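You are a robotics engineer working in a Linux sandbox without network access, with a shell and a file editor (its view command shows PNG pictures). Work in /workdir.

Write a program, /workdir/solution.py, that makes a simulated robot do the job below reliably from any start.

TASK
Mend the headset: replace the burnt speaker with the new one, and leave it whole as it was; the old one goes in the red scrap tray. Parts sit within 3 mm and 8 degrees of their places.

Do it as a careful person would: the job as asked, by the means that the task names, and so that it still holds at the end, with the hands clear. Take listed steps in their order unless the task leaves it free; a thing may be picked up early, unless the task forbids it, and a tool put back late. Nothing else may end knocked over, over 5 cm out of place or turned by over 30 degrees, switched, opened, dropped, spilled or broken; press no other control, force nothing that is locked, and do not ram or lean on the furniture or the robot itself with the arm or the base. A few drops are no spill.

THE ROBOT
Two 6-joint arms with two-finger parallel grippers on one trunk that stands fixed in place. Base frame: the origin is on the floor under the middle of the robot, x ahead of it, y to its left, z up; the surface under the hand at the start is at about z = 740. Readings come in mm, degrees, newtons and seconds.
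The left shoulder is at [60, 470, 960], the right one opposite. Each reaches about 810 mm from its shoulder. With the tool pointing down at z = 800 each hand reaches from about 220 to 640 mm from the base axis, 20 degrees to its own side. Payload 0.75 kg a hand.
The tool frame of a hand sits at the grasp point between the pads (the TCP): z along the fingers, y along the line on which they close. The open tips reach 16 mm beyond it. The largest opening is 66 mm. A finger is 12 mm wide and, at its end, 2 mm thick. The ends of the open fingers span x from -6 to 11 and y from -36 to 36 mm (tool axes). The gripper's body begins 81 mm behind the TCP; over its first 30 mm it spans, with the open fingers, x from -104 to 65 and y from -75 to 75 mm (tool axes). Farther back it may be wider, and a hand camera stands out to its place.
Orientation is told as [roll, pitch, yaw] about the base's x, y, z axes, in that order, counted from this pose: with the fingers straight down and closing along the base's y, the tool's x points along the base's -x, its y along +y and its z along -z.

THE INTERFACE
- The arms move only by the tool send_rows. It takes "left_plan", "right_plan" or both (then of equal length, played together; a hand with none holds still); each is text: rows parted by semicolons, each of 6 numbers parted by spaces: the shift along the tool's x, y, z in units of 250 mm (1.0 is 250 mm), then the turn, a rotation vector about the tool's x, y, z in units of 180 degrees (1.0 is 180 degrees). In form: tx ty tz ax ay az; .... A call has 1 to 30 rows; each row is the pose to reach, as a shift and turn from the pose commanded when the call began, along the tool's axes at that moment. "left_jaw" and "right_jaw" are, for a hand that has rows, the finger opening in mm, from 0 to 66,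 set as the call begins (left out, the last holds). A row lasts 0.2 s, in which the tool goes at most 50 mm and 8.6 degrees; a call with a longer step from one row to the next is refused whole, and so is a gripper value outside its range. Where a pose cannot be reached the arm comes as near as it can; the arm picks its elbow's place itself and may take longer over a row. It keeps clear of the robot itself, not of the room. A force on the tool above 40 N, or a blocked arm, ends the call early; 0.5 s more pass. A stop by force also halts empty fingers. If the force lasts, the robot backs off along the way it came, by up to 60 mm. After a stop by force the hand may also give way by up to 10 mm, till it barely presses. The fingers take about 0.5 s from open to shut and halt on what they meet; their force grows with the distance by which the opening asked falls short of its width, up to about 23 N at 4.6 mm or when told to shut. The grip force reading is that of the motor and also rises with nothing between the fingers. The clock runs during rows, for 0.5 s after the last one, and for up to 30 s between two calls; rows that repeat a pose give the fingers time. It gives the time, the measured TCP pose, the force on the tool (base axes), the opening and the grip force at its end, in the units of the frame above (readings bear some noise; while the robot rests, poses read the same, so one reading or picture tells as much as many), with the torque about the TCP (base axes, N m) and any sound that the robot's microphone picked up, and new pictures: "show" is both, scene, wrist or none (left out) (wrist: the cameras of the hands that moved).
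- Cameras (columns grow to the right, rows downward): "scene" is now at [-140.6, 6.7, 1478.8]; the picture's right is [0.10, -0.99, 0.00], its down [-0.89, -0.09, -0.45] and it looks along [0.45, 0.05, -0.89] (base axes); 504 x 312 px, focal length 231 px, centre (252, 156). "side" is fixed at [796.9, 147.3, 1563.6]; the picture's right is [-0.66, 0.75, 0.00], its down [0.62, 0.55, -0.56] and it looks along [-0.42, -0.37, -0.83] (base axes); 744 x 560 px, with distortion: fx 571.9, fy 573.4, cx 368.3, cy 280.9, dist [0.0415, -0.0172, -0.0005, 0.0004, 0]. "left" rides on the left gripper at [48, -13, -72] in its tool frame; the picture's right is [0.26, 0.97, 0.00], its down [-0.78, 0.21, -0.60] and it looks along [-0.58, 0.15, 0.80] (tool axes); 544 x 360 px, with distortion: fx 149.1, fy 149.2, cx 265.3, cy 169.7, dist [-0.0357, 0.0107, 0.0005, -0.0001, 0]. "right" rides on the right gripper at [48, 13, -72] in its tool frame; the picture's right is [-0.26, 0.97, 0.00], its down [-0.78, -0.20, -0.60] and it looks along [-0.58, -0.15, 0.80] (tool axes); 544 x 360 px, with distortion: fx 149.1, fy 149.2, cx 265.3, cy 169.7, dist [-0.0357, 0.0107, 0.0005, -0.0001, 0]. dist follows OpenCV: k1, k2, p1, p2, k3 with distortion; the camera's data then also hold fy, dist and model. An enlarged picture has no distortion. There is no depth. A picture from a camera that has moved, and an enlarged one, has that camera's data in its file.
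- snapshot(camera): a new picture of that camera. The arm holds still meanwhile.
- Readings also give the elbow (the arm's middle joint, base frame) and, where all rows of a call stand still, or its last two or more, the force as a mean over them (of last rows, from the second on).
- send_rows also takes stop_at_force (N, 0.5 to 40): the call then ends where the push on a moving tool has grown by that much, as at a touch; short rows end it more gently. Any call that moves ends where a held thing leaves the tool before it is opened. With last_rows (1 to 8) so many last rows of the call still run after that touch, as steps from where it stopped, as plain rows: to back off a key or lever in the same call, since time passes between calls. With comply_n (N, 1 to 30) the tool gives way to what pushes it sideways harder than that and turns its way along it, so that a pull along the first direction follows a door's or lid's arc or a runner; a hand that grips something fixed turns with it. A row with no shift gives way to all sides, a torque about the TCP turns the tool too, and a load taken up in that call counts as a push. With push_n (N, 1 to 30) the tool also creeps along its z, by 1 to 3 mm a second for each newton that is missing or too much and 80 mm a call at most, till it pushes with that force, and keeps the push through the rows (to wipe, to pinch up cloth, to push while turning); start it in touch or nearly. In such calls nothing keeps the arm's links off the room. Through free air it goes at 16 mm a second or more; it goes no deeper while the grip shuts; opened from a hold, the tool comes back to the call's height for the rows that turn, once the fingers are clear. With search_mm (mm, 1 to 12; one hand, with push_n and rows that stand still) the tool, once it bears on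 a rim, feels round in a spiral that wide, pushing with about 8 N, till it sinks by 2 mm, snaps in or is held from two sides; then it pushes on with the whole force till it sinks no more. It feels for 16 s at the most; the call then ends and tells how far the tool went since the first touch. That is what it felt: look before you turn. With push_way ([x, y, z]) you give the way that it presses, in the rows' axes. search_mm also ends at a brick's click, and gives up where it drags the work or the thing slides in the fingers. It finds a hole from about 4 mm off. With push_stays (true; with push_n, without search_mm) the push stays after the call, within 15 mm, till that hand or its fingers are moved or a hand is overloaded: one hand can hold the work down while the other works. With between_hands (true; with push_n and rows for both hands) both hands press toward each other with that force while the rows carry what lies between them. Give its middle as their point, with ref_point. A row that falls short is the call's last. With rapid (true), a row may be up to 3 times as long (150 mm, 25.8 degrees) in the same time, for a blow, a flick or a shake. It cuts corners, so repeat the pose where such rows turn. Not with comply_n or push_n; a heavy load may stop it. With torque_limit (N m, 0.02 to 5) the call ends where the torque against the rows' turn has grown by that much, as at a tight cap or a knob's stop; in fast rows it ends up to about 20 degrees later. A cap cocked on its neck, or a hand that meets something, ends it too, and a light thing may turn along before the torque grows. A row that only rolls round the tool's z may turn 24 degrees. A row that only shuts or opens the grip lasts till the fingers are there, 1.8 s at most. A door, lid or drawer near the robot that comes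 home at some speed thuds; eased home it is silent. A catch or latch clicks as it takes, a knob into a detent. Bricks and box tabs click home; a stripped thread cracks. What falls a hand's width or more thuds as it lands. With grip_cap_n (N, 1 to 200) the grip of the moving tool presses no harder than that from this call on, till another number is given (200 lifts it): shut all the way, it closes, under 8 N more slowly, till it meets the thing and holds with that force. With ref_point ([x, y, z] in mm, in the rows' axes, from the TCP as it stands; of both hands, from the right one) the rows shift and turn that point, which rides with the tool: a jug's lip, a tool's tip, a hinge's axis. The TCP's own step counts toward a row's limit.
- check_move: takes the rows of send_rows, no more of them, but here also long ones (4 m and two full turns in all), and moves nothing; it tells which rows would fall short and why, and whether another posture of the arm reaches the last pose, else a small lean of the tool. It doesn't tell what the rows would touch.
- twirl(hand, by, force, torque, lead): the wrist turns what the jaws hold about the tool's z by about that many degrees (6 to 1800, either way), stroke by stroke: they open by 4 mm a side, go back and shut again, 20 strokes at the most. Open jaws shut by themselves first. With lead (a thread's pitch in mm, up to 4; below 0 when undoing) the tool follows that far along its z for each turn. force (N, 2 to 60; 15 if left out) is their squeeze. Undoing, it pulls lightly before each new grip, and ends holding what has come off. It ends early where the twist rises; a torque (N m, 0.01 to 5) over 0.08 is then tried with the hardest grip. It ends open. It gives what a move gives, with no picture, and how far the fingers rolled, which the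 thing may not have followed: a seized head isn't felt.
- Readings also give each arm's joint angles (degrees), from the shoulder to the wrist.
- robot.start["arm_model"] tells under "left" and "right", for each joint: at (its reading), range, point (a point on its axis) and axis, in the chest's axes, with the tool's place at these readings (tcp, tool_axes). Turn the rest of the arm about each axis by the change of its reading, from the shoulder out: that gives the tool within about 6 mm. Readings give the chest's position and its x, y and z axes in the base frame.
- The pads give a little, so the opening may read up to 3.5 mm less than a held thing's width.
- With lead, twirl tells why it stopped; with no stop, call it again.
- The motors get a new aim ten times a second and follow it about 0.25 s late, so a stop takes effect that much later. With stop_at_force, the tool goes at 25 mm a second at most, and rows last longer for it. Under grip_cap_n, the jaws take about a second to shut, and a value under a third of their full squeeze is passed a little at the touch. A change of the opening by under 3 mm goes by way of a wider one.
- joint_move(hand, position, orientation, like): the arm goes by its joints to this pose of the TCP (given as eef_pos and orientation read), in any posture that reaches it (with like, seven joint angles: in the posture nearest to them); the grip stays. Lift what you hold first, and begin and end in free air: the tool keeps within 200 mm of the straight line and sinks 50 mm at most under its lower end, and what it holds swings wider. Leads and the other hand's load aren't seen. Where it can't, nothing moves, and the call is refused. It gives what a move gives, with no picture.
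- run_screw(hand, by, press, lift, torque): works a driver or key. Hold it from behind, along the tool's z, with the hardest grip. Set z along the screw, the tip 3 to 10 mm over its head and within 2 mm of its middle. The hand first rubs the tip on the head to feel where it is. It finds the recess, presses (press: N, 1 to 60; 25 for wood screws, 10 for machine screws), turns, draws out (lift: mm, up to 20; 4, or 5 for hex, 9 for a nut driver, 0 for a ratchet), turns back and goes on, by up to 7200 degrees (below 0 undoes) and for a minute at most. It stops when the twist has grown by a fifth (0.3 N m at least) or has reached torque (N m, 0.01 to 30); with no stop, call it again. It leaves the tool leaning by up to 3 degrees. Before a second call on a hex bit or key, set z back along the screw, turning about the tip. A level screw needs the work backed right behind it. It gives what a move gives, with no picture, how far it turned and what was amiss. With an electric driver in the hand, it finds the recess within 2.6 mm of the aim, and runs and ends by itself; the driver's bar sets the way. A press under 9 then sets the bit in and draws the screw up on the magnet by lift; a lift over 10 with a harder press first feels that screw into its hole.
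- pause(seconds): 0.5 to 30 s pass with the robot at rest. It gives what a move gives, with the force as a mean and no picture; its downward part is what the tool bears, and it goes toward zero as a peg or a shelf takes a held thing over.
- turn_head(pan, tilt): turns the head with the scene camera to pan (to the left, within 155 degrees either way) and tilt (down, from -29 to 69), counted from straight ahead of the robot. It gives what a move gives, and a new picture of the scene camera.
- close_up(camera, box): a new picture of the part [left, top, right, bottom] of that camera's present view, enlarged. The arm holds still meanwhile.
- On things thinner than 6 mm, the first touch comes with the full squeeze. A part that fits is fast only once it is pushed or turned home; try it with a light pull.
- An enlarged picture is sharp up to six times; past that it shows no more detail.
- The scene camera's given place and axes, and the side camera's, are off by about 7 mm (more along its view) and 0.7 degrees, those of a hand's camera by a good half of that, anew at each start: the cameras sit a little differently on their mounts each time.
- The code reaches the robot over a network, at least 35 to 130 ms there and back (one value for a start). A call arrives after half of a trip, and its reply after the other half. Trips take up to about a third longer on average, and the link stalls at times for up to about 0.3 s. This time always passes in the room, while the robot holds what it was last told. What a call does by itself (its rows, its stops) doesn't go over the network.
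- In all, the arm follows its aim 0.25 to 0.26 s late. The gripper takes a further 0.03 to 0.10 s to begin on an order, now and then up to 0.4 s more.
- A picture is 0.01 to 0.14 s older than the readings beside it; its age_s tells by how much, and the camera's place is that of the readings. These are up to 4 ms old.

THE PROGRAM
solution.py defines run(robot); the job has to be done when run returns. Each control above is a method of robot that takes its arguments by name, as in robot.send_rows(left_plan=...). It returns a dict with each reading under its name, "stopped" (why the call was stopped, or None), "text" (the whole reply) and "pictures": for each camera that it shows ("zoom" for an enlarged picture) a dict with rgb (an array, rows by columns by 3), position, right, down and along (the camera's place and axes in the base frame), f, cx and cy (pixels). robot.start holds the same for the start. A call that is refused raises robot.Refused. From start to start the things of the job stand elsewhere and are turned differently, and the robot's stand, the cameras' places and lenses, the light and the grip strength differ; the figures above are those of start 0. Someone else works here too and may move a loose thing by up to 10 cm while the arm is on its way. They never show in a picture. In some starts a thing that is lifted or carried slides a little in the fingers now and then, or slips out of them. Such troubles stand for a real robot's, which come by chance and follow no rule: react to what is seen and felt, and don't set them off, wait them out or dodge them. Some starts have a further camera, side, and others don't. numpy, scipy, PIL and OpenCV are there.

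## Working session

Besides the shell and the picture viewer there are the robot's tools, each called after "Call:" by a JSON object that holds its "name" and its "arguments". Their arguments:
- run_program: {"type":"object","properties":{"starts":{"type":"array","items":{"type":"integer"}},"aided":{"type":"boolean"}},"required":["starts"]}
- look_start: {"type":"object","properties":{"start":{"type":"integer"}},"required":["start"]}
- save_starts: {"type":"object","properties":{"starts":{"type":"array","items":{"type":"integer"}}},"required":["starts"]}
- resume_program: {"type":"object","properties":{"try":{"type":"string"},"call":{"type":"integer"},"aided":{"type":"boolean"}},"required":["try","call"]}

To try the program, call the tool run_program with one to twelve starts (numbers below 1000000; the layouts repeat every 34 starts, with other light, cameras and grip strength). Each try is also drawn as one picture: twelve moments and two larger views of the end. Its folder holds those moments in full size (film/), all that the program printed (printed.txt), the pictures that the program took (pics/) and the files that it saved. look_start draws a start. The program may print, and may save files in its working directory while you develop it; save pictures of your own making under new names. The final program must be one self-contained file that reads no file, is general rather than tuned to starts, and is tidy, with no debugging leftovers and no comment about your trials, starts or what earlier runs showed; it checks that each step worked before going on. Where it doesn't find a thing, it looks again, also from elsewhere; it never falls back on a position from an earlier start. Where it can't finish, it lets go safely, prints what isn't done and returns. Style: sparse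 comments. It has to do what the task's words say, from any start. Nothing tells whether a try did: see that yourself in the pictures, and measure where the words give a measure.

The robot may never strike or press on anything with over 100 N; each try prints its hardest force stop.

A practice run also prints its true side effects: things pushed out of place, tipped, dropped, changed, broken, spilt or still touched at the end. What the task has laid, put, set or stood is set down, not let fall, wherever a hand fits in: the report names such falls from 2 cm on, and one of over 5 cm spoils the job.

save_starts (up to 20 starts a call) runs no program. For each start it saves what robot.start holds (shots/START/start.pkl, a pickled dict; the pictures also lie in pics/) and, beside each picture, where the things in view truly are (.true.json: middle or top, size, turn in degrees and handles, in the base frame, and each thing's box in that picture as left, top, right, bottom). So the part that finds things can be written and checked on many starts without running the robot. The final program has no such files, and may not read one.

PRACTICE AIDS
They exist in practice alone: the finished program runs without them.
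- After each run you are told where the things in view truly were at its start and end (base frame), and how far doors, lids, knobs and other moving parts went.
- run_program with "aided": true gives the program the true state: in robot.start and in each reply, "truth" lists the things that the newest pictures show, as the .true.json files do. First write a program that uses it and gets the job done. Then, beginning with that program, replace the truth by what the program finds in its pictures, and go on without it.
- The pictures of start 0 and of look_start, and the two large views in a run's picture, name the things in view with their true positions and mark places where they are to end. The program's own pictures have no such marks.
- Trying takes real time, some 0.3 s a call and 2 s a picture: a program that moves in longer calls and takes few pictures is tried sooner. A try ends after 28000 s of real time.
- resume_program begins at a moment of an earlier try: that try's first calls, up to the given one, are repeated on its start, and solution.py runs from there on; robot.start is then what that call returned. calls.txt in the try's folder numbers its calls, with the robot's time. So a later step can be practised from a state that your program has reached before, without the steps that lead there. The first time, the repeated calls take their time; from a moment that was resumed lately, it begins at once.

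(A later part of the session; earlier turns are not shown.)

```bash
cd /workdir; cat src/c_hand.py src/d_parts.py
```

```text
# ---------------------------------------------------------------- the arms

JOINTS = [0, 1, 3, 4, 5, 6]
SAG = vec(0, 1.27, .43, 0, .04, .03)
PLAY = vec(.12, .93, .38, .12, .17, .1)
STILL = vec(.04, .05, .1, .12, .12, .15)
STIFFNESS = vec(43, 265, 227, 78, 37, 10.4)
TIP = vec(4.2, 0, 16)
ARM, WRIST = 606., 216.
PICTURE_AGE = .25
FINGER = [np.array(hull, float) for hull in (
    [(4.9, 0, 0), (-4.9, 0, 0), (4.9, 2, 0), (-4.9, 2, 0), (15, 26, -53), (16, 5, -54), (-25, 5, -56), (-24, 26, -54)],
    [(15, 6, -52), (15, 24, -53), (21, 5, -61), (23, 27, -61), (23, 6, -68), (23, 27, -70), (-28, 5, -59),
     (-23, 14, -103)],
    [(17, 11, -73), (17, 23, -65), (-23, 11, -72), (24, 5, -93), (7, 39, -93), (-25, 4, -96), (-25, 4, -59)])]


def on_finger(points, side, gap):
    return np.array(points, float) * (1, side, 1) + (0, side * gap / 2, 0)


def finger_edges(gap, camera_y):
    parts = []
    for s in (-1, 1):
        a, b, c, d, e = on_finger([(5.31, 2.91, -2), (8.94, 10.7, -20), (4.88, 0, 0), (-4.85, 0, 0), (-12, 1.9, -20)],
                                  s, gap)
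        parts.append(segment(a, b, (1, s, .3), 20))
        if gap / 2 - s * camera_y > 8:
            parts += [segment(c, d, (0, -s, 0), 12)[2:-2], segment(d, e, (0, -s, 0), 20)[2:]]
    return np.concatenate(parts)


class Hand:
    """An arm with soft, sticky joints. Its poses are those of the point between the fingertips."""

    def __init__(self, robot, side):
        self.robot, self.side = robot, side
        start = robot.start
        model = start['arm_model'][side]
        self.zero = np.array(model['at'])[JOINTS]
        self.points = np.array(model['point'])[JOINTS] + start['chest position']
        self.axes = unit(np.array(model['axis'])[JOINTS])
        self.limits = np.array(model['range'])[JOINTS]
        self.tcp = np.array(model['tcp']) + start['chest position'], orthonormal(np.transpose(model['tool_axes']))
        self.board = HERE
        self.error = np.zeros(9)
        self.cov = np.diag(vec(1.5, 1.5, 2.5, 2.5, 3, 2.5, 10, 10, 6) ** 2)
        # A joint rests at its command plus its sag, less its play in the way it last moved.
        self.sag = SAG
        self.heard, self.out, self.known, self.dropped = '', True, False, False
        self.read(start)
        p, R, _ = self.chain(self.q)
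        self.lens = View(start['pictures'][side])
        self.told_places, self.told_axes = [R.T @ (self.lens.p - p)], R.T @ self.lens.R
        self.mount, self.gain = (self.told_places[0] - TIP, self.told_axes), self.lens.gain
        self.command = self.landed = self.q_seen = self.q

    def chain(self, q):
        R, t, axes, points = np.eye(3), np.zeros(3), [], []
        for axis, point, angle in zip(self.axes, self.points, q - self.zero):
            axes.append(R @ axis)
            points.append(R @ point + t)
            turn = rot(axis * angle)
            t, R = t + R @ (point - turn @ point), R @ turn
        p = R @ self.tcp[0] + t
        J = np.r_[np.radians(np.cross(axes, p - np.array(points))).T, np.transpose(axes)]
        return p, R @ self.tcp[1], J

    def read(self, reply):
        self.reply, self.fresh = reply, True
        self.dropped |= 'left the tool' in (reply.get('stopped') or '')
        self.gap = reply[self.side + '_finger_gap']
        self.heard += ' '.join(line for line in reply.get('text', '').split('\n') if line.startswith('heard'))
        q = np.array(reply[self.side + '_joint angles'])[JOINTS]
        R = Rotation.from_euler('xyz', reply[self.side + '_orientation'], degrees=True).as_matrix() @ DOWN
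        self.sense(q, reply[self.side + '_eef_pos'], R)

    def sense(self, q, p, R):
        p0, R0, J = self.chain(q)
        self.q = q + np.linalg.solve(J.T @ J + 1e-3 * np.eye(6), J.T @ np.r_[p - p0, rotvec(R @ R0.T)])

    def pose(self, q=None, error=None):
        error = self.error if error is None else error
        p, R, _ = self.chain((self.q if q is None else q) + error[:6])
        origin, axes = self.board
        return Pose(axes.T @ (p + R @ TIP + error[6:] - origin), axes.T @ R)

    def shoulder(self):
        origin, axes = self.board
        return axes.T @ (self.points[1] - origin)

    def solve(self, p, R):
        """The joint readings at which the fingertips are there, or None."""
        origin, axes = self.board
        R = axes @ R
        p = axes @ p + origin - self.error[6:] - R @ TIP
        for q in (self.q + self.error[:6], vec(*self.zero[:5], 0)):
            for _ in range(40):
                p0, R0, J = self.chain(q)
                miss = np.r_[p - p0, rotvec(R @ R0.T)]
                if abs(miss).max() < 1e-3:
                    q = wrap(q - self.error[:6])
                    inside = (q > self.limits[:, 0] + 3).all() and (q < self.limits[:, 1] - 3).all()
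                    if inside and q[2] > 17 and abs(q[3]) < 100 and q[4] > 10:
                        return q
                    break
                step = np.linalg.solve(J.T @ J + 1e-4 * np.eye(6), J.T @ miss)
                q = q + step * min(1, 15 / abs(step).max())
                q[2] = max(q[2], 13 + self.error[2])
        return None

    def reach(self, p, R):
        """Like solve, but the tool may lean a little toward or away from the shoulder to get there."""
        across = np.cross(unit((p - self.shoulder()) * (1, 1, 0)), UP)
        for lean in (0, 2, -2, 4, -4, 7, -7, 11, -11, 16, -16, 22):
            q = self.solve(p, rot(lean * across) @ R)
            if q is not None:
                return q
        raise Trouble('the %s arm cannot reach %s' % (self.side, p.round()))

    def drive(self, command):
        p, R, _ = self.chain(command)
        angles = Rotation.from_matrix(R @ DOWN).as_euler('xyz', degrees=True)
        try:
            reply = self.robot.joint_move(hand=self.side, position=p.tolist(), orientation=angles.tolist(),
                                          like=np.insert(command, 2, 0).tolist())
        except self.robot.Refused:
            p0, R0, _ = self.chain(self.command)
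            row = np.r_[R0.T @ (p - p0) / 250, rotvec(R0.T @ R) / 180]
            count = int(max(norm(row[:3]) / .1, norm(row[3:]) / .04)) + 1
            if count > 30:
                raise Trouble('the %s arm finds no way' % self.side)
            reply = self.rows(np.outer(np.arange(1, count + 1) / count, row))
        self.read(reply)
        self.command, self.landed = self.q - self.sag if reply['stopped'] else command, self.q

    def rows(self, rows, **options):
        options[self.side + '_plan'] = '; '.join(' '.join('%.6f' % v for v in row) for row in rows)
        return self.robot.send_rows(**options)

    def grip(self, gap, force=None, rows=4):
        options = {self.side + '_jaw': float(np.clip(gap, 0, 66))}
        if force:
            options['grip_cap_n'] = force
        self.read(self.rows(np.zeros((rows, 6)), **options))
        self.dropped = False

    def go(self, p, R, force=None, straight=False):
        """Move the fingertips there, leading each joint by its lag.

        With a force (on the fingertips, upward) the joints' yield to it is made up for; without, the lag is learnt.
        A straight move first takes up the joints' play.
        """
        q, start = self.reach(p, R), self.q
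        way = np.sign(q - start) * (abs(q - start) > STILL)
        lead = way * PLAY - self.sag
        if force:
            J = self.chain(q + self.error[:6])[2]
            lead = lead - J[2] * force * np.degrees(1) ** 2 / 1000 / STIFFNESS
        if straight and abs(start + lead - self.command)[:3].max() > .6:
            self.drive(start + lead - .2 * way * PLAY)
        self.drive(q + lead)
        if force is None and not self.reply['stopped'] and abs(q - start).max() < 8:
            self.sag = self.sag + .15 * (self.q - q).clip(-.5, .5) * (abs(self.q - start) > .2)
        return self.pose().p - p

    def glide(self, step, loaded=False):
        """Shift the command but keep its turn, since a new turn jolts the fingertips by a millimetre or two."""
        command = self.command
        p, R = self.pose(command).p + step, self.chain(command)[1]
        for _ in range(4):
            _, R0, J = self.chain(command)
            miss = np.r_[self.board.R @ (p - self.pose(command).p), rotvec(R @ R0.T)]
            command = command + np.linalg.solve(J, miss)
        # The shoulder has the most play, which is taken up if it is not leading already.
        way = np.sign(command[1] - self.command[1])
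        slack = PLAY[1] - way * (self.command + self.sag - self.landed)[1]
        command[1] += way * slack * (slack > .65 and not loaded)
        self.drive(command)

    def give(self):
        """How far the fingertips are pushed aside for each millimetre that they are pushed up."""
        J = self.board.R.T @ self.chain(self.q + self.error[:6])[2][:3]
        shift = J @ (J[2] / STIFFNESS)
        return shift / shift[2] - UP

    def slant(self, p, R):
        """A way up from this pose along which every joint keeps its direction, and so follows without play."""
        outward, q = unit((p - self.shoulder()) * (1, 1, 0)), self.solve(p, R)
        J = self.chain((self.q if q is None else q) + self.error[:6])[2]
        up, out = (np.linalg.solve(J, np.r_[self.board.R @ way, 0, 0, 0])[1] for way in (UP, outward))
        return UP + min(.25, .3 * abs(up / out)) * outward + .25 * np.cross(UP, outward)

    def picture(self, box=None):
        """A picture in the frame of the fingertips."""
        if self.fresh:
            time.sleep(PICTURE_AGE)
        if box is None:
            reply = self.robot.snapshot(camera=self.side)
        else:
            reply = self.robot.close_up(camera=self.side, box=[int(round(v)) for v in box])
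        view = View(reply['pictures'][self.side]) if box is None else View(reply['pictures']['zoom'], self.gain)
        self.gain = view.gain
        # The camera's told place is a reading of the arm too, once its offset from the noisy others is known.
        R = view.R @ self.told_axes.T
        if self.fresh:
            self.told_places.append(R.T @ (view.p - self.chain(self.q)[0]))
        self.sense(self.q, view.p - R @ np.median(self.told_places, 0), R)
        if self.fresh:
            self.landed, self.fresh = self.q, False
        view.p, view.R = self.mount
        for side in (-1, 1):
            for hull in FINGER:
                view.cover(on_finger(hull, side, self.gap))
        if box is None:
            view.free[int(.88 * view.size[1]):] = 0
        return view

    def calibrate(self):
        """Find the camera's place from the outline of the fingers."""
        middle = self.lens.at(*self.mount).project(vec(0, 0, -8))
        shots = []
        for gap in (18, 40, 66):
            self.grip(gap)
            shots.append((self.picture(np.r_[middle - (105, 65), middle + (105, 75)]), self.gap))
        p0, R0 = self.mount
        grid = np.stack(np.meshgrid(*[np.arange(-16, 16.1, 1.6)] * 3), -1).reshape(-1, 3)
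        score = 0
        for view, gap in shots:
            dark = cv2.GaussianBlur(-np.log(view.rgb.max(2) + 20), (0, 0), 3)
            edges = finger_edges(gap, p0[1])[::2]
            n = view.normals(edges)[1]
            uv = view.project(edges[None, :, 0] - grid[:, None])
            score = score + (sample(dark, uv - 4 * n) - sample(dark, uv + 4 * n)).clip(-1, .6).sum(1)
        x = np.r_[grid[score.argmax()], 0, 0, 0]
        for span in (8, 5, 3, 2):
            pairs = []
            for view, gap in shots:
                edges = finger_edges(gap, p0[1] + x[1])
                uv, n = view.at(p0 + x[:3], rot(x[3:]) @ R0).normals(edges)
                seen, drop = find_steps(-view.rgb.mean(2), uv, n, span)
                ok = (drop > 12) & (uv > 3).all(1) & (uv < view.size - 4).all(1)
                pairs.append((view, edges[ok, 0], seen[ok], n[ok]))

            def miss(y):
                return np.concatenate([((view.at(p0 + y[:3], rot(y[3:]) @ R0).project(P) - seen) * n).sum(1)
                                       for view, P, seen, n in pairs])
            x, _ = robust_fit(miss, x, 0 * x, np.diag(vec(8, 8, 8, .35, .35, .35) ** -2), span / 4)
        self.mount = p0 + x[:3], rot(x[3:]) @ R0
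        return (abs(miss(x)) < .6).sum() > 150

    def in_board(self, view, error=None):
        p, R = self.pose(error=error)
        return view.at(p + R @ self.mount[0], R @ self.mount[1])

    def look(self, blocks, load=None):
        """Take a picture and correct the hand's pose by the board in it; gives the view in the board's frame."""
        view = self.picture()
        if load is not None:
            view.cover(load)
        way = abs(self.q - self.q_seen)
        drift = np.r_[.05 + .1 * np.minimum(way, 1) + .008 * way, [.15 + .02 * way[:3].max()] * 3]
        self.cov, self.q_seen = self.cov + np.diag(drift ** 2), self.q.copy()

        def place(x):
            return self.in_board(view, x)

        def share(x, H, agree):
            return agree / max(sum(map(len, board_edges(place(x), blocks))), 50 if self.known else 170)
        found = fit_board(place, blocks, self.error, self.error, np.linalg.inv(self.cov), (7, 4, 2.5, 2))
        if share(*found) < .65 or not self.known:
            wide = self.cov + np.diag(vec(.3, .3, .5, .5, .5, .5, 1, 1, 1) ** 2)
            other = search_board(place, blocks, self.error, wide)
            if other[2] > found[2] + 5:
                found = other
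        self.agree = share(*found)
        if self.agree > (.45 if self.known else .6):
            self.error, self.cov, self.known = found[0], np.linalg.inv(found[1]), True
        return place(self.error)

    def zoom(self, P):
        """An enlarged picture of these points, in the board's frame."""
        return self.in_board(self.picture(self.in_board(self.lens).box(P)))


# ---------------------------------------------------------------- the look of the parts

ANY, DARK, RED, ORANGE, BLUE = (0, 0, 0), (0, 0, -1), (1, -1, 0), (1, 0, -1), (0, -2, 2)
SPOKES = circle(0, 1, 72)[:, 0]
CORNERS = 23. * np.array([(1, 1, 0), (-1, 1, 0), (-1, -1, 0), (1, -1, 0)])
RACK_HOLES = np.outer((-60, -20, 20, 60), (0, 1, 0))
GRILLE = np.array([n * heading(90 + 360 * k / n) for n in (6, 12, 18) for k in range(n)])
PIN_GRIP = 6.
Solid = collections.namedtuple('Solid', 'profile tint hollow at', defaults=(ANY, False, HERE))
Lines = collections.namedtuple('Lines', 'edges tint', defaults=(ANY,))
Circles = collections.namedtuple('Circles', 'radius z middles tint', defaults=(np.zeros((1, 3)), ANY))

# A shape lists turned solids (corners r, z about the part's middle) and circles on them, the upper ones first.
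ARC = SPOKES[:19:2, :2]
CUSHION = np.r_[(ARC ** .64 * (8.15, 14) + (35.85, -1))[2:], ARC ** .72 * (-8.15, 13) + (35.85, 0), [(43.8, 4)]]
PAD = [Solid(CUSHION, ANY, True),
       Solid(np.concatenate([CUSHION] + [ARC ** .5 * (s, -12.5) + (35.85, -.5) for s in (-8.15, 8.15)]), ANY, True)]
PAD_ON_CUP = [Solid(np.r_[CUSHION, [(27.5, .5)]], ANY, True)]
SCREEN = [Solid([(27.25, 3.5), (27.25, -3.3)], RED)]
GASKET = [Solid([(23.2, 3.5), (23.1, -3.6), (16.65, 2.5), (16.65, 3.4)], ORANGE, True)]
SPEAKER = [Circles(7.55, 6.6), Circles(17.4, 7), Solid([(18.2, 6.55), (20, 5.3), (19.9, -.9)])]
PIN, HELD_PIN = ([Circles(3.82, z + 9.4), Solid([(3.85, z + 9.4), (4.45, z + 8.6), (4.42, z + .5)]),
                  Solid([(1.95, z + .5), (1.9, z - 7.9), (1, z - 9.35)])] for z in (0, -PIN_GRIP))
LAID, FLIPPED = Pose(vec(-5, 0, 0), rot([0, 90, 0])), Pose(5 * UP, rot([0, 180, 0]))
LYING_PIN, FLIPPED_PIN = ([PIN[k]._replace(at=at) for k in order] for at, order in ((LAID, (1, 2)), (FLIPPED, (2, 1))))
PLATE = [Circles(1.33, 6, GRILLE), Solid([(25.25, 5.75), (25.5, -3.4)]), Circles(3, -3.45, CORNERS),
         Solid([(39.05, -3.75), (39.05, -5.6)], BLUE)]
RACK_TOP = [Circles(3.15, 0, RACK_HOLES), Circles(2.35, -1.2, RACK_HOLES, DARK),
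            Lines(rectangle((0, 0, 0), (22, 142), 0, (100, 12)))]
CUP = [Circles(2.25, -.3, CORNERS), Circles(28.05, 0), Circles(41.5, 0)]
CUP_BODY = [Solid([(43, 0), (43, -10)])]
CRADLE = [Solid([(46.85, 4.5), (46.85, -4.5)], ORANGE)]


def pin_heads(middles):
    return [Circles(3.82, 9.4, middles)] + [PIN[1]._replace(at=shifted(HERE, p)) for p in middles]


def silhouette(solid, view):
    """The outline of a solid, seen in the frame of its part; it is then covered in the view."""
    profile, view = np.array(solid.profile, float), view.within(solid.at)
    rings, middle = SPOKES[:, None] * profile[:, :1] + UP * profile[:, 1:], UP * profile[:, 1].mean()
    points = rings.reshape(-1, 3)
    lines = [points[cv2.convexHull(np.float32(view.project(points)), returnPoints=False)[:, 0]]]
    if solid.hollow:
        sight = profile @ (1, 1j) - (SPOKES @ view.p + 1j * view.p[2])[:, None]
        angle = np.angle(sight / sight.mean(1, keepdims=True)) * np.sign((view.p - middle)[2])
        lines.append(rings[np.arange(len(rings)), angle.argmin(1)])
    edges, outlines = [], []
    for line, out in zip(lines, ((1, 1, 1), (-1, -1, 0))):
        line = line[np.arange(-1, len(line))]
        uv = view.project(line)
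        way = np.r_[0, np.linalg.norm(np.diff(uv, axis=0), axis=1).cumsum()]
        count = int(np.clip(way[-1] / 5, 12, 80))
        at = (np.arange(count) + .5) * way[-1] / count
        P, ahead = (np.transpose([np.interp(at + d, way, c) for c in line.T]) for d in (0, .01))
        edge = np.stack([P, unit(ahead - P), unit((P - middle) * out)], 1)[view.shows(view.project(P))]
        edges.append(edge @ solid.at.R.T + np.outer((1, 0, 0), solid.at.p))
        outlines.append(uv.round().astype(np.int32))
    cv2.fillPoly(view.free, outlines, 0)
    cv2.polylines(view.free, outlines, True, 0, 2)
    return np.concatenate(edges)


def trace(shape, view, pose, front=()):
    """The edges of a part that the parts in front leave in view (in its own frame), and their tints."""
    free = view.free.copy()
    for pieces, at in list(front) + [(shape, pose)]:
        found, local = [], view.within(at)
        local.free = free
        for piece in pieces:
            if isinstance(piece, Solid):
                edges = silhouette(piece, local)
            elif isinstance(piece, Lines):
                edges = piece.edges[local.shows(local.project(piece.edges[:, 0]))]
            else:
                count = int(np.clip(piece.radius * view.scale(at.p) * 1.2, 6, 72))
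                edges = np.tile(circle(UP * piece.z, piece.radius, count), (len(piece.middles), 1, 1))
                edges[:, 0] += np.repeat(piece.middles, count, 0)
                edges = edges[local.shows(local.project(edges[:, 0])) & (local.p[2] > piece.z + 5)]
            found.append((edges, np.tile(vec(*piece.tint), (len(edges), 1))))
    return [np.concatenate(part) for part in zip(*found)]


def moved(pose, x):
    return Pose(pose.p + x[:3], rot(x[3:]) @ pose.R)


def scan(shape, view, pose, steps, grain, front=()):
    """How well the picture matches the part after each of these small moves."""
    edges, tints = trace(shape, view, pose, front)
    if len(edges) < 10:
        return np.zeros(len(steps))
    keep = np.linspace(0, len(edges) - 1, min(len(edges), 120)).astype(int)
    n = view.within(pose).normals(edges[keep])[1]
    uv, J = jacobian(lambda x: view.within(moved(pose, x)).project(edges[keep, 0]), np.zeros(6))
    uv = uv + np.moveaxis(J @ steps.T, -1, 0)
    blur = max(.7, .4 * grain * view.scale(pose.p))
    image = view.tones(round(blur * 2) / 2)
    drop = contrast(sample(image, uv - 1.3 * blur * n) - sample(image, uv + 1.3 * blur * n), tints[keep])
    return (np.tanh(drop / .25) * view.shows(uv)).sum(1) / max(len(keep), 30)


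def settle(shape, view, pose, doubt, x, front=()):
    """Fit a part to the picture from the move x on; gives its pose and the share of its edges that were found."""
    info, scale = np.diag(doubt ** -2), view.scale(pose.p)
    for span in np.maximum(vec(1.6, 1, .6, .4) * scale, 1.5):
        edges, tints = trace(shape, view, moved(pose, x), front)
        if len(edges) < 15:
            return pose, 0.
        uv, n = view.within(moved(pose, x)).normals(edges)
        seen, drop = find_steps(view.tones(0), uv, n, span, max(1, span / 6), tints)
        ok = (drop > .06) & view.shows(seen)
        if ok.sum() < 8:
            return pose, 0.

        def miss(y):
            return ((view.within(moved(pose, y)).project(edges[ok, 0]) - seen[ok]) * n[ok]).sum(1)
        x, _ = robust_fit(miss, x, 0 * x, info, span / 3, max(.5, span / 5) * np.sqrt(ok.sum() / 20), 3)
    return moved(pose, x), (abs(miss(x)) < max(.8, .25 * scale)).sum() / len(edges)


def grid(reach, grain):
    axes = [np.linspace(-r, r, 2 * int(round(r / g)) + 1) * (r > g / 2) for r, g in zip(reach, grain)]
    return np.stack(np.meshgrid(*axes), -1).reshape(-1, len(reach))


def peaks(steps, score, count, apart):
    for _ in range(count):
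        best = steps[score.argmax()]
        yield best
        score = np.where(np.linalg.norm(steps - best, axis=1) < apart, -1, score)


def fit(shape, view, pose, doubt, front=(), grain=None):
    """Like settle, from a guess that is off by up to twice the doubt (mm and degrees)."""
    doubt = vec(*doubt)
    side = max(1., doubt[:2].max() / 3)
    steps = grid(2 * doubt, grain or (side, side, 4, 90, 90, 4))
    score = scan(shape, view, pose, steps, side, front) - .005 * ((steps / doubt) ** 2).sum(1)
    fits = []
    for x in peaks(steps, score, 3, 2.5 * side):
        fits.append(settle(shape, view, pose, doubt, x, front))
        if fits[-1][1] > .85:
            break
    return max(fits, key=lambda result: result[1])


def ground(P):
    return np.where((abs(P[..., :2] - BOARD_MIDDLE[:2]) < BOARD_SIZE / 2).all(-1), BOARD_Z, TABLE_Z)


def resting(P, height):
    """The ways in which a part may lie there: flat, or tipped over the board's edge."""
    yield Pose(vec(P[0], P[1], ground(P) + height / 2), np.eye(3))
    out = abs(P[:2] - BOARD_MIDDLE[:2]) - BOARD_SIZE / 2
    if -20 < out.max() < 35:
        k = out.argmax()
        axis = np.cross(UP, np.eye(3)[k] * np.sign(P[k] - BOARD_MIDDLE[k]))
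        for tilt in (18, 38):
            yield Pose(vec(P[0], P[1], TABLE_Z + height / 2 + tilt / 6), rot(axis * tilt))


def toned(part, view, pose, steps=np.zeros((1, 3))):
    """After each of these shifts, whether the picture is white there if the part is, and not if it is dark."""
    ring = (SPOKES[::6] * part.radius * .72 + UP * (part.height / 2 if part.lie is None else 1.5)) @ pose.R.T + pose.p
    rgb = sample(view.rgb, view.project(ring + steps[:, None]))
    return part.tone * (np.quantile(2 * rgb.min(-1) - rgb.max(-1), .3, 1) - 85) >= 0


def search(part, view, poses):
    """Where the picture may show the part, within 20 mm of these poses, with the share of its edges found there."""
    shifts, found = grid((20, 20, 0, 0, 0, 0), (2.5,) * 6), []
    for pose in poses:
        if view.shows(view.project(pose.p)) and view.scale(pose.p) > .45:
            steps = shifts[toned(part, view, pose, shifts[:, :3])]
            for turned in part.turned(pose) * (len(steps) > 0):
                score = scan(part.shape, view, turned, steps, 2.5)
                found.append((score.max(), moved(turned, steps[score.argmax()])))
    best = []
    for _, pose in sorted(found, key=lambda result: -result[0]):
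        if len(best) < 14 and sum(norm(view.project(pose.p) - view.project(p)) < 6 for p, _ in best) < 3:
            best.append(pose)
    return [fit(part.shape, view, pose, part.doubt(2.5)) for pose in best]


def find_tray(view, middle, half):
    """The middle of the tray's floor and how sure that is."""
    rgb, seen, P = overhead(view, middle, np.add(half, 50), BOARD_Z + 9, .5)
    votes = np.where(rgb[..., 0] > 1.7 * rgb[..., 1:].max(-1) + 25, 1, -1) * seen.astype(np.float32)
    offsets, best = grid((66, 66), (2, 2)), (0, None)
    for yaw in range(0, 90, 10):
        square = abs(offsets @ rot([0, 0, yaw])[:2, :2]).max(1).reshape(67, 67)
        kernel = ((square < 44) * 1. - ((square > 48) & (square < 58))).astype(np.float32)
        score = cv2.filter2D(votes, -1, kernel / abs(kernel).sum(), borderType=cv2.BORDER_CONSTANT)
        if score.max() > best[0]:
            best = score.max(), P.reshape(-1, 3)[score.argmax()]
    if best[0] < .4:
        return None, 0
    floor = ground(best[1]) + 4
    return view.on_plane(view.project(best[1]), floor + 5)[0] - 5 * UP, best[0]
```

```bash
cd /workdir; cat src/e_plan.py; sed -n 1,380p src/f_job.py
```

```text
# ---------------------------------------------------------------- choosing a grip

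class Part:
    """A part of the headset. Its pose is that of its middle, which seat counts from the cup's face.

    It goes in by depth. The fingers open to opening, and take it with their tips hold over its middle.
    A match with a picture is fair or good by the share of edges found. Its forms stand in for it while it is upset.
    """
    snaps, spins, tone, turns, fair, good, forms, lie = False, False, 0, (0,), .54, .83, (), None

    def __init__(self, name, shape, radius, height, seat, depth, width, opening, hold, **traits):
        self.name, self.shape, self.radius, self.height, self.seat, self.depth = name, shape, radius, height, seat, depth
        self.width, self.opening, self.hold = width, opening, hold
        self.pose, self.where, self.tugs, self.upset = Pose(UP * CUP_Z + seat, np.eye(3)), 'cup', 0, None
        vars(self).update(traits)

    def like(self, **traits):
        other = copy.copy(self)
        vars(other).update(traits)
        return other

    def turned(self, pose):
        return [Pose(pose.p, pose.R @ rot([0, 0, turn])) for turn in self.turns]

    def doubt(self, aside):
        return vec(aside, aside, 3, 8, 8, 15 if len(self.turns) > 1 else .1)

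    def rim(self, pose=None, margin=0):
        p, R = pose or self.pose
        return np.concatenate([SPOKES[::6] * (self.radius + margin) + UP * s * self.height / 2
                               for s in (-1, 1)]) @ R.T + p

    def block(self):
        return [*self.pose.p[:2], self.radius, self.rim()[:, 2].max()]


CUP_Z = 767.
YAWS = np.arange(0, 360, 10)
LEANS = np.arange(-24, 37, 4)
Grip = collections.namedtuple('Grip', 'cost hand held goal')


def hand_points(gap):
    points = [(65, y, -88) for y in (-30, 0, 30)] + [(-104, y, -97) for y in (-40, 0, 40)]
    points += [(x, y, -97) for x in (-30, 30) for y in (-75, 75)]
    for d in (0, 3, 6, 9, 14, 22, 32, 44, 56):
        section = [(4.9 + .2 * d, 0), (-4.9 - .36 * d, 0), (0, 0), (4.9 + .2 * d, 2 + .44 * d),
                   (-4.9 - .36 * d, 2 + .44 * d), (0, 2 + .44 * d)]
        points += [(x, s * (gap / 2 + y), -d) for x, y in section for s in (-1, 1)]
    return np.array(points, float)


def holds(part):
    """Ways to hold a level part: the fingertips' places and turns about its middle (kind by yaw), and their costs."""
    is_pin = part.shape is PIN
    sides = (-36, 36) if part.radius > 40 else (0,) if part.lie is None else (0, -2.5, 2.5)
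    p, R, cost = [], [], []
    for lean, side, ahead in itertools.product(LEANS, sides, (-3, -1.5, 0, 1.5, 3, 4.5) if is_pin else (0,)):
        sin, cos = np.sin(np.radians(lean)), np.cos(np.radians(lean))
        off_pad = abs(ahead * cos - 3 * sin) * is_pin
        if off_pad < 3.6:
            p.append(vec(ahead, side, part.hold + 3.5 * abs(sin) * (not is_pin)))
            R.append(tool(0, lean))
            cost.append(((lean - (16 if is_pin else 4)) / 14) ** 2 + (off_pad / 1.8) ** 2 + abs(side) * (part.radius < 40))
    turns = np.array([rot([0, 0, yaw]) for yaw in YAWS])
    return np.einsum('yij,kj->kyi', turns, p), np.einsum('yij,kjl->kyil', turns, R), np.array(cost)[:, None]


def crowding(part, p, R, blocks):
    """The cost of how near the hand comes to other things in these poses."""
    points = np.concatenate([hand_points(part.opening), hand_points(part.width)[12:40]])
    P = (p[..., None, :] + points @ np.swapaxes(R, -1, -2)).astype(np.float32)
    low = (P[..., 2] - ground(P)).min(-1)
    clear = np.full(p.shape[:-1], 9.)
    for x, y, radius, top in blocks[np.linalg.norm(blocks[:, :2] - p[0, 0, :2], axis=1) < blocks[:, 2] + 170]:
        gap = np.maximum(np.hypot(P[..., 0] - x, P[..., 1] - y) - radius, 2 * (P[..., 2] - top))
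        clear = np.minimum(clear, gap.min(-1))
    return ((4 - clear).clip(0) / 1.7) ** 2 + 30 * (1 - clear).clip(0) + 30 * (.3 - low).clip(0)


def strain(hand, p, R):
    """The cost of these poses to the arm: a long reach, a wrist that is twisted far, or one that is hardly bent."""
    arm = p - R[..., 2] * WRIST - hand.shoulder()
    reach = np.linalg.norm(arm, axis=-1)
    twist = np.degrees(np.arccos((unit(arm[..., :2]) * -unit(R[..., :2, 0])).sum(-1).clip(-1, 1)))
    pitch = np.arcsin(arm[..., 2:] / reach[..., None]) - np.arccos((reach[..., None] / ARM).clip(0, 1))
    forearm = unit(arm * (1, 1, 0)) * np.cos(pitch) + UP * np.sin(pitch)
    bend = np.degrees(np.arccos((forearm * R[..., 2]).sum(-1).clip(-1, 1)))
    return (((reach - 540).clip(0) / 18) ** 2 + 3 * (reach - 588).clip(0) + (twist / 90) ** 2 + (twist - 150).clip(0)
            + ((32 - bend).clip(0) / 6) ** 2)


def efforts(hands, part, pose, blocks):
    """For each hand, the cost of each hold on the part in this pose."""
    p, R, cost = holds(part)
    tilt = level(pose.R)[0]
    p, R = p @ tilt.T + pose.p, tilt @ R
    slant = np.degrees(np.arccos(-R[..., 2, 2].clip(-1, 1)))
    cost = cost / 2 + crowding(part, p, R, blocks) + ((slant - 25).clip(0) / 8) ** 2 + (8 * R[..., 2, 1]) ** 2
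    return np.array([cost + strain(hand, p, R) for hand in hands])


def askew(part, period):
    """For a part that must be taken one way, the cost of each yaw of the hand."""
    return 0 if part.lie is None else (wrap(YAWS - level(part.pose.R)[1] - part.lie, period) / 9) ** 2


def choose(hands, part, goal, here, there):
    """The cheapest grip that suits both ends of a carry; the goal is turned to suit it, if the part spins."""
    p, R, _ = holds(part)
    yaw = level(part.pose.R)[1]
    turns = wrap(YAWS) if part.spins else [wrap(level(goal.R)[1] - yaw)]
    total = np.stack([here + np.roll(there, -int(round(turn / 10)), -1) + abs(turn) / 120 for turn in turns], -1)
    for index in np.argsort(total, axis=None)[:60]:
        h, kind, k, t = np.unravel_index(index, total.shape)
        held = inverse(compose(Pose(np.zeros(3), rot([0, 0, -yaw])), Pose(p[kind, k], R[kind, k])))
        end = Pose(goal.p, level(goal.R)[0] @ rot([0, 0, yaw + turns[t]]))
        if all(hands[h].solve(*compose(pose, inverse(held))) is not None for pose in (part.pose, end)):
            return Grip(total[h, kind, k, t], hands[h], held, end)
    return Grip(np.inf, None, None, None)


# ---------------------------------------------------------------- the job

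# How far (mm and degrees) a known thing may seem off after a long move, and after a short one.
WIDE, NARROW = vec(3, 3, 3, 2, 2, 2.5), vec(.8, .8, .8, .5, .5, .6)
STAND_OFF = 20.


class Lost(Exception):
    """The part is not in the fingers, or not where it was thought to be."""


class Job:
    def __init__(self, robot):
        self.robot = robot
        self.hands = [Hand(robot, side) for side in ('left', 'right')]
        self.cup, self.rack = Pose(UP * CUP_Z, np.eye(3)), Pose(RACK, np.eye(3))
        self.pad = Part('ear pad', PAD, 44, 26, 13 * UP, 13, 16, 32, 2, snaps=True, tone=-1, fair=.4, good=.63)
        self.screen = Part('dust screen', SCREEN, 27.5, 7, 10 * UP, 6, 55, 66, -1.8, snaps=True)
        self.pins = [Part('pin', PIN, 4.5, 19, corner + 2.5 * UP, 9.7, 9, 18, 3.7, snaps=True, spins=True,
                          tone=1, fair=.58, good=.93)
                     for corner in CORNERS]
        self.plate = Part('plate', PLATE, 39, 12, 6 * UP, 10.5, 51, 62, 0, turns=(0, -60, 60))
        self.gasket = Part('gasket', GASKET, 23, 7, 7 * UP, 4.5, 46, 57, -1.5)
        self.old = Part('burnt speaker', SPEAKER, 20, 14, UP, 6, 40, 51, 1.2, spins=True, tone=-1)
        self.new = Part('new speaker', SPEAKER, 20, 14, UP, 6, 40, 51, 1.2, spins=True, tone=1)
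        self.new.where = 'unknown'
        for pin in self.pins:
            pin.forms = [pin.like(shape=LYING_PIN, height=9, hold=-3.7, snaps=False, spins=False, lie=0,
                                  turns=range(0, 360, 30)),
                         pin.like(shape=FLIPPED_PIN, height=9, hold=-2, snaps=False)]
        self.parts = [self.pad, self.screen, *self.pins, self.plate, self.gasket, self.old, self.new]
        self.head = self.head_turn = self.tray = self.holding = self.held = self.last_place = None
        self.slots, self.perch, self.searches = {}, vec(1, 1, 14), 0

    # ------------------------------------------------------------ what is where

    def seat(self, part):
        return shifted(self.cup, part.seat)

    def slot(self, pin):
        return shifted(self.rack, RACK_HOLES[self.slots[pin]])

    def things(self, but=None):
        blocks = [(*self.cup.p[:2], 41.5, self.cup.p[2])]
        if self.tray is not None:
            blocks += [(*(self.tray + 50 * u)[:2], 9, self.tray[2] + 16) for u in SPOKES[::3]]
        for part in self.parts:
            if part is self.plate and part is not but:
                x, y, _, top = part.block()
                blocks += [(x, y, 25.5, top), (x, y, 39, top - 9.5)]
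            elif part is not but and part.where not in ('unknown', 'upset'):
                blocks.append(part.block())
        return np.r_[HEADSET, blocks]

    def blocks(self, but=None):
        return np.r_[self.things(but), RACK_BLOCKS]

    def look(self, hand):
        return hand.look(self.things(self.holding), self.holding and self.holding.rim(self.held))

    def set_cup(self, pose):
        self.cup = pose
        for part in self.parts:
            if part.where == 'cup':
                part.pose = self.seat(part)

    def see_cup(self, view, doubt, front=()):
        """Measure the cup by its face, or by the plate on it."""
        front = list(front)
        for part in self.parts:
            if part.where == 'cup' and part is not self.plate:
                front.append((part.shape[:2] if part in self.pins else part.shape, part.pose))
            elif part.where == 'cup':
                pose, share = fit(PLATE, view, part.pose, doubt, front)
                pose = shifted(pose, -part.seat)
                break
        else:
            pose, share = fit(CUP, view, self.cup, doubt, front)
        if share > .5:
            self.set_cup(pose)
        return share > .5

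    def see_cradle(self, view, front):
        pose, share = fit(CRADLE, view, Pose(self.cup.p - self.perch, np.eye(3)), (2.5, 2.5, 2.5, .4, .4, .1),
                          [*front, (CUP_BODY, self.cup)])
        return pose.p if share > .6 else None

    def track_cup(self, view, _, front):
        """Under a wide part the cup is hidden, but the cradle in which it lies is not."""
        cradle = self.see_cradle(view, front)
        if cradle is not None:
            self.set_cup(Pose(cradle + self.perch, self.cup.R))
        return cradle is not None

    def see_rack(self, view, doubt, front=()):
        pins = [pin for pin in self.pins if pin.where == 'rack']
        shape = pin_heads(RACK_HOLES[[self.slots[pin] for pin in pins]]) + RACK_TOP
        pose, share = fit(shape, view, self.rack, doubt * vec(.7, 1, .7, .4, .4, .4), front)
        if share > .5:
            self.rack = pose
            for pin in pins:
                pin.pose = self.slot(pin)
        return share > .5

    def hole_filled(self, view, pin):
        middle = self.slot(pin).p
        hole, around = (np.median(sample(view.rgb[..., 0], view.project(middle + SPOKES * r))) for r in (1, 3.9))
        return hole > .65 * around

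    def rests(self, part, P):
        """The ways in which a part may lie about there: on the cup, against it or beside it; a pin, on anything."""
        if part.radius < 5:
            blocks = self.blocks()
            tops = np.sort(np.r_[ground(P + 20 * SPOKES[::18]), blocks[np.linalg.norm(blocks[:, :2] - P[:2], axis=1) < blocks[:, 2] + 20, 3]])
            for top in tops[np.diff(tops, prepend=0) > 4]:
                yield Pose(vec(P[0], P[1], top + part.height / 2), np.eye(3))
            return
        away = (P - self.cup.p) * (1, 1, 0)
        top = max([other.block()[3] for other in self.parts if other.where == 'cup'] + [self.cup.p[2]])
        if norm(away) < 45:
            for sunk in (0, 8):
                yield Pose(vec(P[0], P[1], top + part.height / 2 - sunk), np.eye(3))
        if 35 < norm(away) < 45 + part.radius:
            yield Pose(vec(P[0], P[1], (top + BOARD_Z + part.height) / 2), rot(np.cross(UP, unit(away)) * 22))
        if norm(away) > 25 + part.radius:
            yield from resting(P, part.height)

    def plausible(self, part, view, pose):
        """Whether that is no other thing: it stands free, and is as white or as dark as the part."""
        others = np.array([HEADSET[1]] + [other.block() for other in self.parts if other is not part and (
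            other.where in ('loose', 'rack') or other.where == 'cup' and other.radius == part.radius)])
        others = others[(others[:, 2] < 5) | (part.radius > 5)]
        apart = np.linalg.norm(others[:, :2] - pose.p[:2], axis=1)
        if part.radius < 5:
            tops = view.project(others[:, [0, 1, 3]] - 4.5 * UP)
            apart = np.linalg.norm(tops - view.project(pose.p), axis=1) / view.scale(pose.p)
        return (apart > .6 * (others[:, 2] + part.radius)).all() and (part.where != 'unknown' or toned(part, view, pose)[0])

    def match(self, part, view, near):
        """Fit a loose part whose tilt and turn are not well known; gives the share of its edges found, and its pose."""
        guesses = [near]
        for p, R in self.rests(part, near.p):
            guesses.append(Pose(view.on_plane(view.project(near.p), p[2])[0], R @ rot([0, 0, level(near.R)[1]])))
        best = 0, near
        for guess in itertools.chain(*zip(*map(part.turned, guesses))):
            pose, share = fit(part.shape, view, guess, part.doubt(4))
            share -= angle_between(pose.R[:, 2], guess.R[:, 2]) / 250
            if share > best[0] + .02 and self.plausible(part, view, pose):
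                best = share, pose
            if best[0] > part.good:
                break
        return best

    def identify(self, part, view):
        share, pose = self.match(part, view, part.pose)
        if share > part.fair:
            part.pose = pose
        return share > part.fair

    def hunt(self, forms, view, zoom, middle, half):
        """Search a view for these forms of a part, and check the likeliest places in enlarged pictures."""
        found, tried, results = [], [], [(forms[0].fair, None, None)]
        for form in forms:
            turn = rot([0, 0, level(form.pose.R)[1]])
            poses = [Pose(p, R @ turn) for cell in grid(half, (40, 40))
                     for p, R in self.rests(form, np.r_[cell + middle[:2], 0])]
            found += [(share, pose) for pose, share in search(form, view, poses)
                      if share > .35 and self.plausible(form, view, pose)]
        for _, pose in sorted(found, key=lambda result: -result[0]):
            if len(tried) < 4 and all(norm(view.project(pose.p) - uv) > 15 * view.scale(pose.p) for uv in tried):
                tried.append(view.project(pose.p))
                close = zoom(forms[0].rim(pose, 12))
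                results += [(*self.match(form, close, pose), form) for form in forms]
                if max(result[0] for result in results) > forms[0].good - .08:
                    break
        _, pose, form = max(results, key=lambda result: result[0])
        if form:
            form.pose, form.where = pose, 'loose'
        return form

    def in_cup(self, hand, pin):
        """Whether a loose pin stands in its hole of the cup."""
        view = hand.zoom(pin.rim(self.seat(pin), 26))
        self.see_cup(view, WIDE)
        pose, share = fit(PIN[:2], view, shifted(self.seat(pin), 4 * UP), (.8, .8, 3.5, 6, 6, .1))
        if share > .62 and toned(pin, view, pose)[0]:
            pin.where, pin.pose = 'loose', pose
            return True
        return False

    def in_hole(self, hand, view, pin):
        """Whether a lost pin stands in its hole, in the rack or in the cup."""
        pin.where, pin.pose = 'rack', self.slot(pin)
        if view.shows(view.project(pin.pose.p)) and self.measure(hand, pin):
            return True
        pin.where = 'unknown'
        return view.shows(view.project(self.seat(pin).p)) and self.in_cup(hand, pin)

    def head_zoom(self, P):
        view = View(self.robot.close_up(camera='scene', box=self.head.box(P))['pictures']['zoom'], self.head.gain)
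        return view.at(self.head.p, self.head_turn @ view.R)

    def overviews(self, head=True):
        """Pictures of the whole workplace with a way to enlarge them: from the head, then from the hands."""
        self.withdraw()
        for y in (-200, 110) * head:
            yield self.head_zoom(vec(-25, y, BOARD_Z) + SPOKES * (160, 200, 0)), self.head_zoom
        for hand, y in zip(self.hands[::-1] * 2, (-270, 190, -100, 30)):
            self.travel(hand, self.station(hand, vec(-20, y, 0)))
            yield self.look(hand), hand.zoom

    def locate(self, part, hand=None):
        """Find the part, right way up or upset: first about its last place, each time from elsewhere."""
        forms, is_pin = [part, *part.forms], part in self.pins

        def found(*field):
            form = self.hunt(forms, *field)
            if form:
                part.where, part.upset = 'loose' if form is part else 'upset', form
            return form
        for form in forms:
            form.where = 'unknown'
        for _ in range(4 * bool(hand)):
            self.searches += 1
            self.travel(hand, self.station(hand, self.last_place + 35 * heading(137 * self.searches), 835))
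            view = self.look(hand)
            if is_pin and self.in_hole(hand, view, part) or found(view, hand.zoom, self.last_place, (120, 120)):
                return
        if not any(found(view, zoom, vec(-10, -40, 0), (200, 360)) for view, zoom in self.overviews(not is_pin)):
            raise Trouble('the %s is nowhere to be seen' % part.name)

    def locate_tray(self):
        for view, _ in self.overviews():
            tray, _ = find_tray(view, (0, -40), (200, 400))
            if tray is not None:
                self.tray = tray
                return
        raise Trouble('the scrap tray is nowhere to be seen')

    def survey(self):
        self.withdraw()
        for pan, tilt in ((0, 60), (0, 50), (15, 55), (-15, 55), (0, 40)):
            view = View(self.robot.turn_head(pan=pan, tilt=tilt)['pictures']['scene'])
            found = find_board(view)
            if found:
                break
        else:
            raise Trouble('the board with the headset is nowhere to be seen')
        board, self.head = found
        self.head_turn = self.head.R @ view.R.T
        for hand in self.hands:
            hand.board = board
        self.locate_tray()
        self.locate(self.new)

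    # ------------------------------------------------------------ moving about

    def station(self, hand, P, z=860):
        """A pose high over this place."""
        arm = (P - hand.shoulder()) * (1, 1, 0)
        return Pose((hand.shoulder() + unit(arm) * min(norm(arm), 1400 - z)) * (1, 1, 0) + z * UP, tool(bearing(arm)))

    def withdraw(self, but=None):
        for hand, side in zip(self.hands, (1, -1)):
            if hand.out and hand is not but:
                p, R = hand.pose()
                if p[2] < 850:
                    hand.go(vec(p[0], p[1], 850), R, straight=True)
                hand.go(*compose(inverse(hand.board), Pose(vec(300, side * 430, 930), tool(-15 * side))))
                hand.out = False

    def enter(self, hand, P):
        """Bring a hand from its rest to the board, and let it learn where it is."""
        self.withdraw(but=hand)
        hand.out = True
        for x, y in ((0, 0), (-50, 0), (30, 60), (30, -60)):
            if not hand.known:
                hand.go(*self.station(hand, vec(x, y, 0), 920))
                if hand.calibrate():
                    self.look(hand)
        if not hand.known:
            raise Trouble('the %s hand does not see the board' % hand.side)
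        hand.go(*self.station(hand, P))
        self.look(hand)

    def check_hold(self, hand):
        part = self.holding
        if part:
            part.pose = compose(hand.pose(), self.held)
            self.last_place = part.pose.p
            if hand.dropped or hand.gap < .5 * part.width:
                raise Lost

    def travel(self, hand, pose):
        """Go there over whatever lies between, no higher than need be."""
        if not hand.out:
            self.enter(hand, pose.p)
        start, q = hand.pose(), hand.reach(*pose)
        if norm((pose.p - start.p)[:2]) > 10 or norm(rotvec(pose.R @ start.R.T)) > 12:
            count = int(max(norm(pose.p - start.p) / 160, abs(q - hand.q).max() / 70)) + 1
            path = [hand.pose(hand.q + (q - hand.q) * t) for t in np.linspace(0, 1, 6 * count + 1)]
            points = hand_points(hand.gap)
            if self.holding:
                points = np.r_[points, self.holding.rim(self.held)]
            P = np.concatenate([points @ R.T + p * (1, 1, 0) for p, R in path])
            blocks = self.blocks(self.holding)
            near = np.linalg.norm(P[:, None, :2] - blocks[:, :2], axis=-1) < blocks[:, 2] + 10
            z = (np.where(near, blocks[:, 3], BOARD_Z + 19).max(1) - P[:, 2]).max() + 13
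            if start.p[2] < z - 3:
                hand.go(vec(*start.p[:2], z), start.R, straight=True)
                self.check_hold(hand)
            for p, R in path[6::6]:
                hand.go(vec(*p[:2], max(z, pose.p[2], min(p[2], z + 25))), R)
                self.check_hold(hand)
        if norm(hand.pose().p - pose.p) > 3:
            hand.go(*pose)
            self.check_hold(hand)

    def stand_off(self, hand, pose):
        self.travel(hand, Pose(pose.p + STAND_OFF * hand.slant(*pose), pose.R))

    def close_in(self, hand, target, within, judge=lambda: True):
        """Come down on the target from the stand-off, again and again till it is met; judge measures on the way."""
        def miss():
            (p, R), now = target(), hand.pose(hand.landed)
            lead = shifted(self.held, -UP * self.holding.height / 2).p if self.holding else 0 * UP
            return p + (R - now.R) @ lead - now.p, norm(rotvec(R @ now.R.T))
        slant, hand.heard = hand.slant(*target()), ''
        for attempt in range(5):
            step, turn = miss()
            if norm((step + STAND_OFF * slant) * (1, 1, .5)) > 2 or turn > 1:
                hand.go(target().p + STAND_OFF * slant, target().R)
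            hand.go(target().p + 11 * slant, target().R)
            judge()
            if miss()[1] > 2.5 and attempt < 2:
                continue
            for height in (5, 0):
                hand.glide(miss()[0] + height * slant)
            seen = judge()
            if seen and norm(miss()[0][:2]) < within * (1 + attempt / 4):
                break
        self.check_hold(hand)
        return seen

    def lower(self, hand, z, step=4, most=4):
        """Go on straight down to that height, or till the hand is held up by most; gives what is left to go."""
        due, led = hand.pose(hand.landed).p[2], 0
        soft = np.clip(norm((hand.pose().p - hand.shoulder())[:2]) / 560, .5, 1)
        while True:
            left, lag = hand.pose().p[2] - z, hand.pose().p[2] - due
            if left < .8 or lag > most * soft or 'snap' in hand.heard:
                break
            drop = max(left / np.ceil(left / step / soft), 1.2)
            lead = 1.15 * (lag + drop) * (lag > 2.2 * soft)
            hand.glide((led - lead) * hand.give() - drop * UP, loaded=lead + led > 0)
            due, led = due - drop, lead
        self.check_hold(hand)
        return left

    def rise(self, hand, heights):
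        p, R = hand.pose()
        for height in heights:
            hand.go(p + height * UP, R, straight=True)
            self.check_hold(hand)

    def work(self, hand, pose, way, limit):
        """Pull (way 1) or push (-1) toward the pose, ever harder, till it is reached or a catch gives."""
        force = 1.
        while force < limit:
            z = hand.pose().p[2]
            if ('pop' if way > 0 else 'snap') in hand.heard or (z - pose.p[2]) * way > -.5:
                break
            miss = hand.go(vec(*pose.p[:2], z + 1.8 * way), pose.R, force=-way * force)
            force = max(0, force - way * miss[2])
            self.check_hold(hand)
        hand.go(vec(*pose.p[:2], hand.pose().p[2]), pose.R, force=0)
        return force < limit or ('pop' if way > 0 else 'snap') in hand.heard
```

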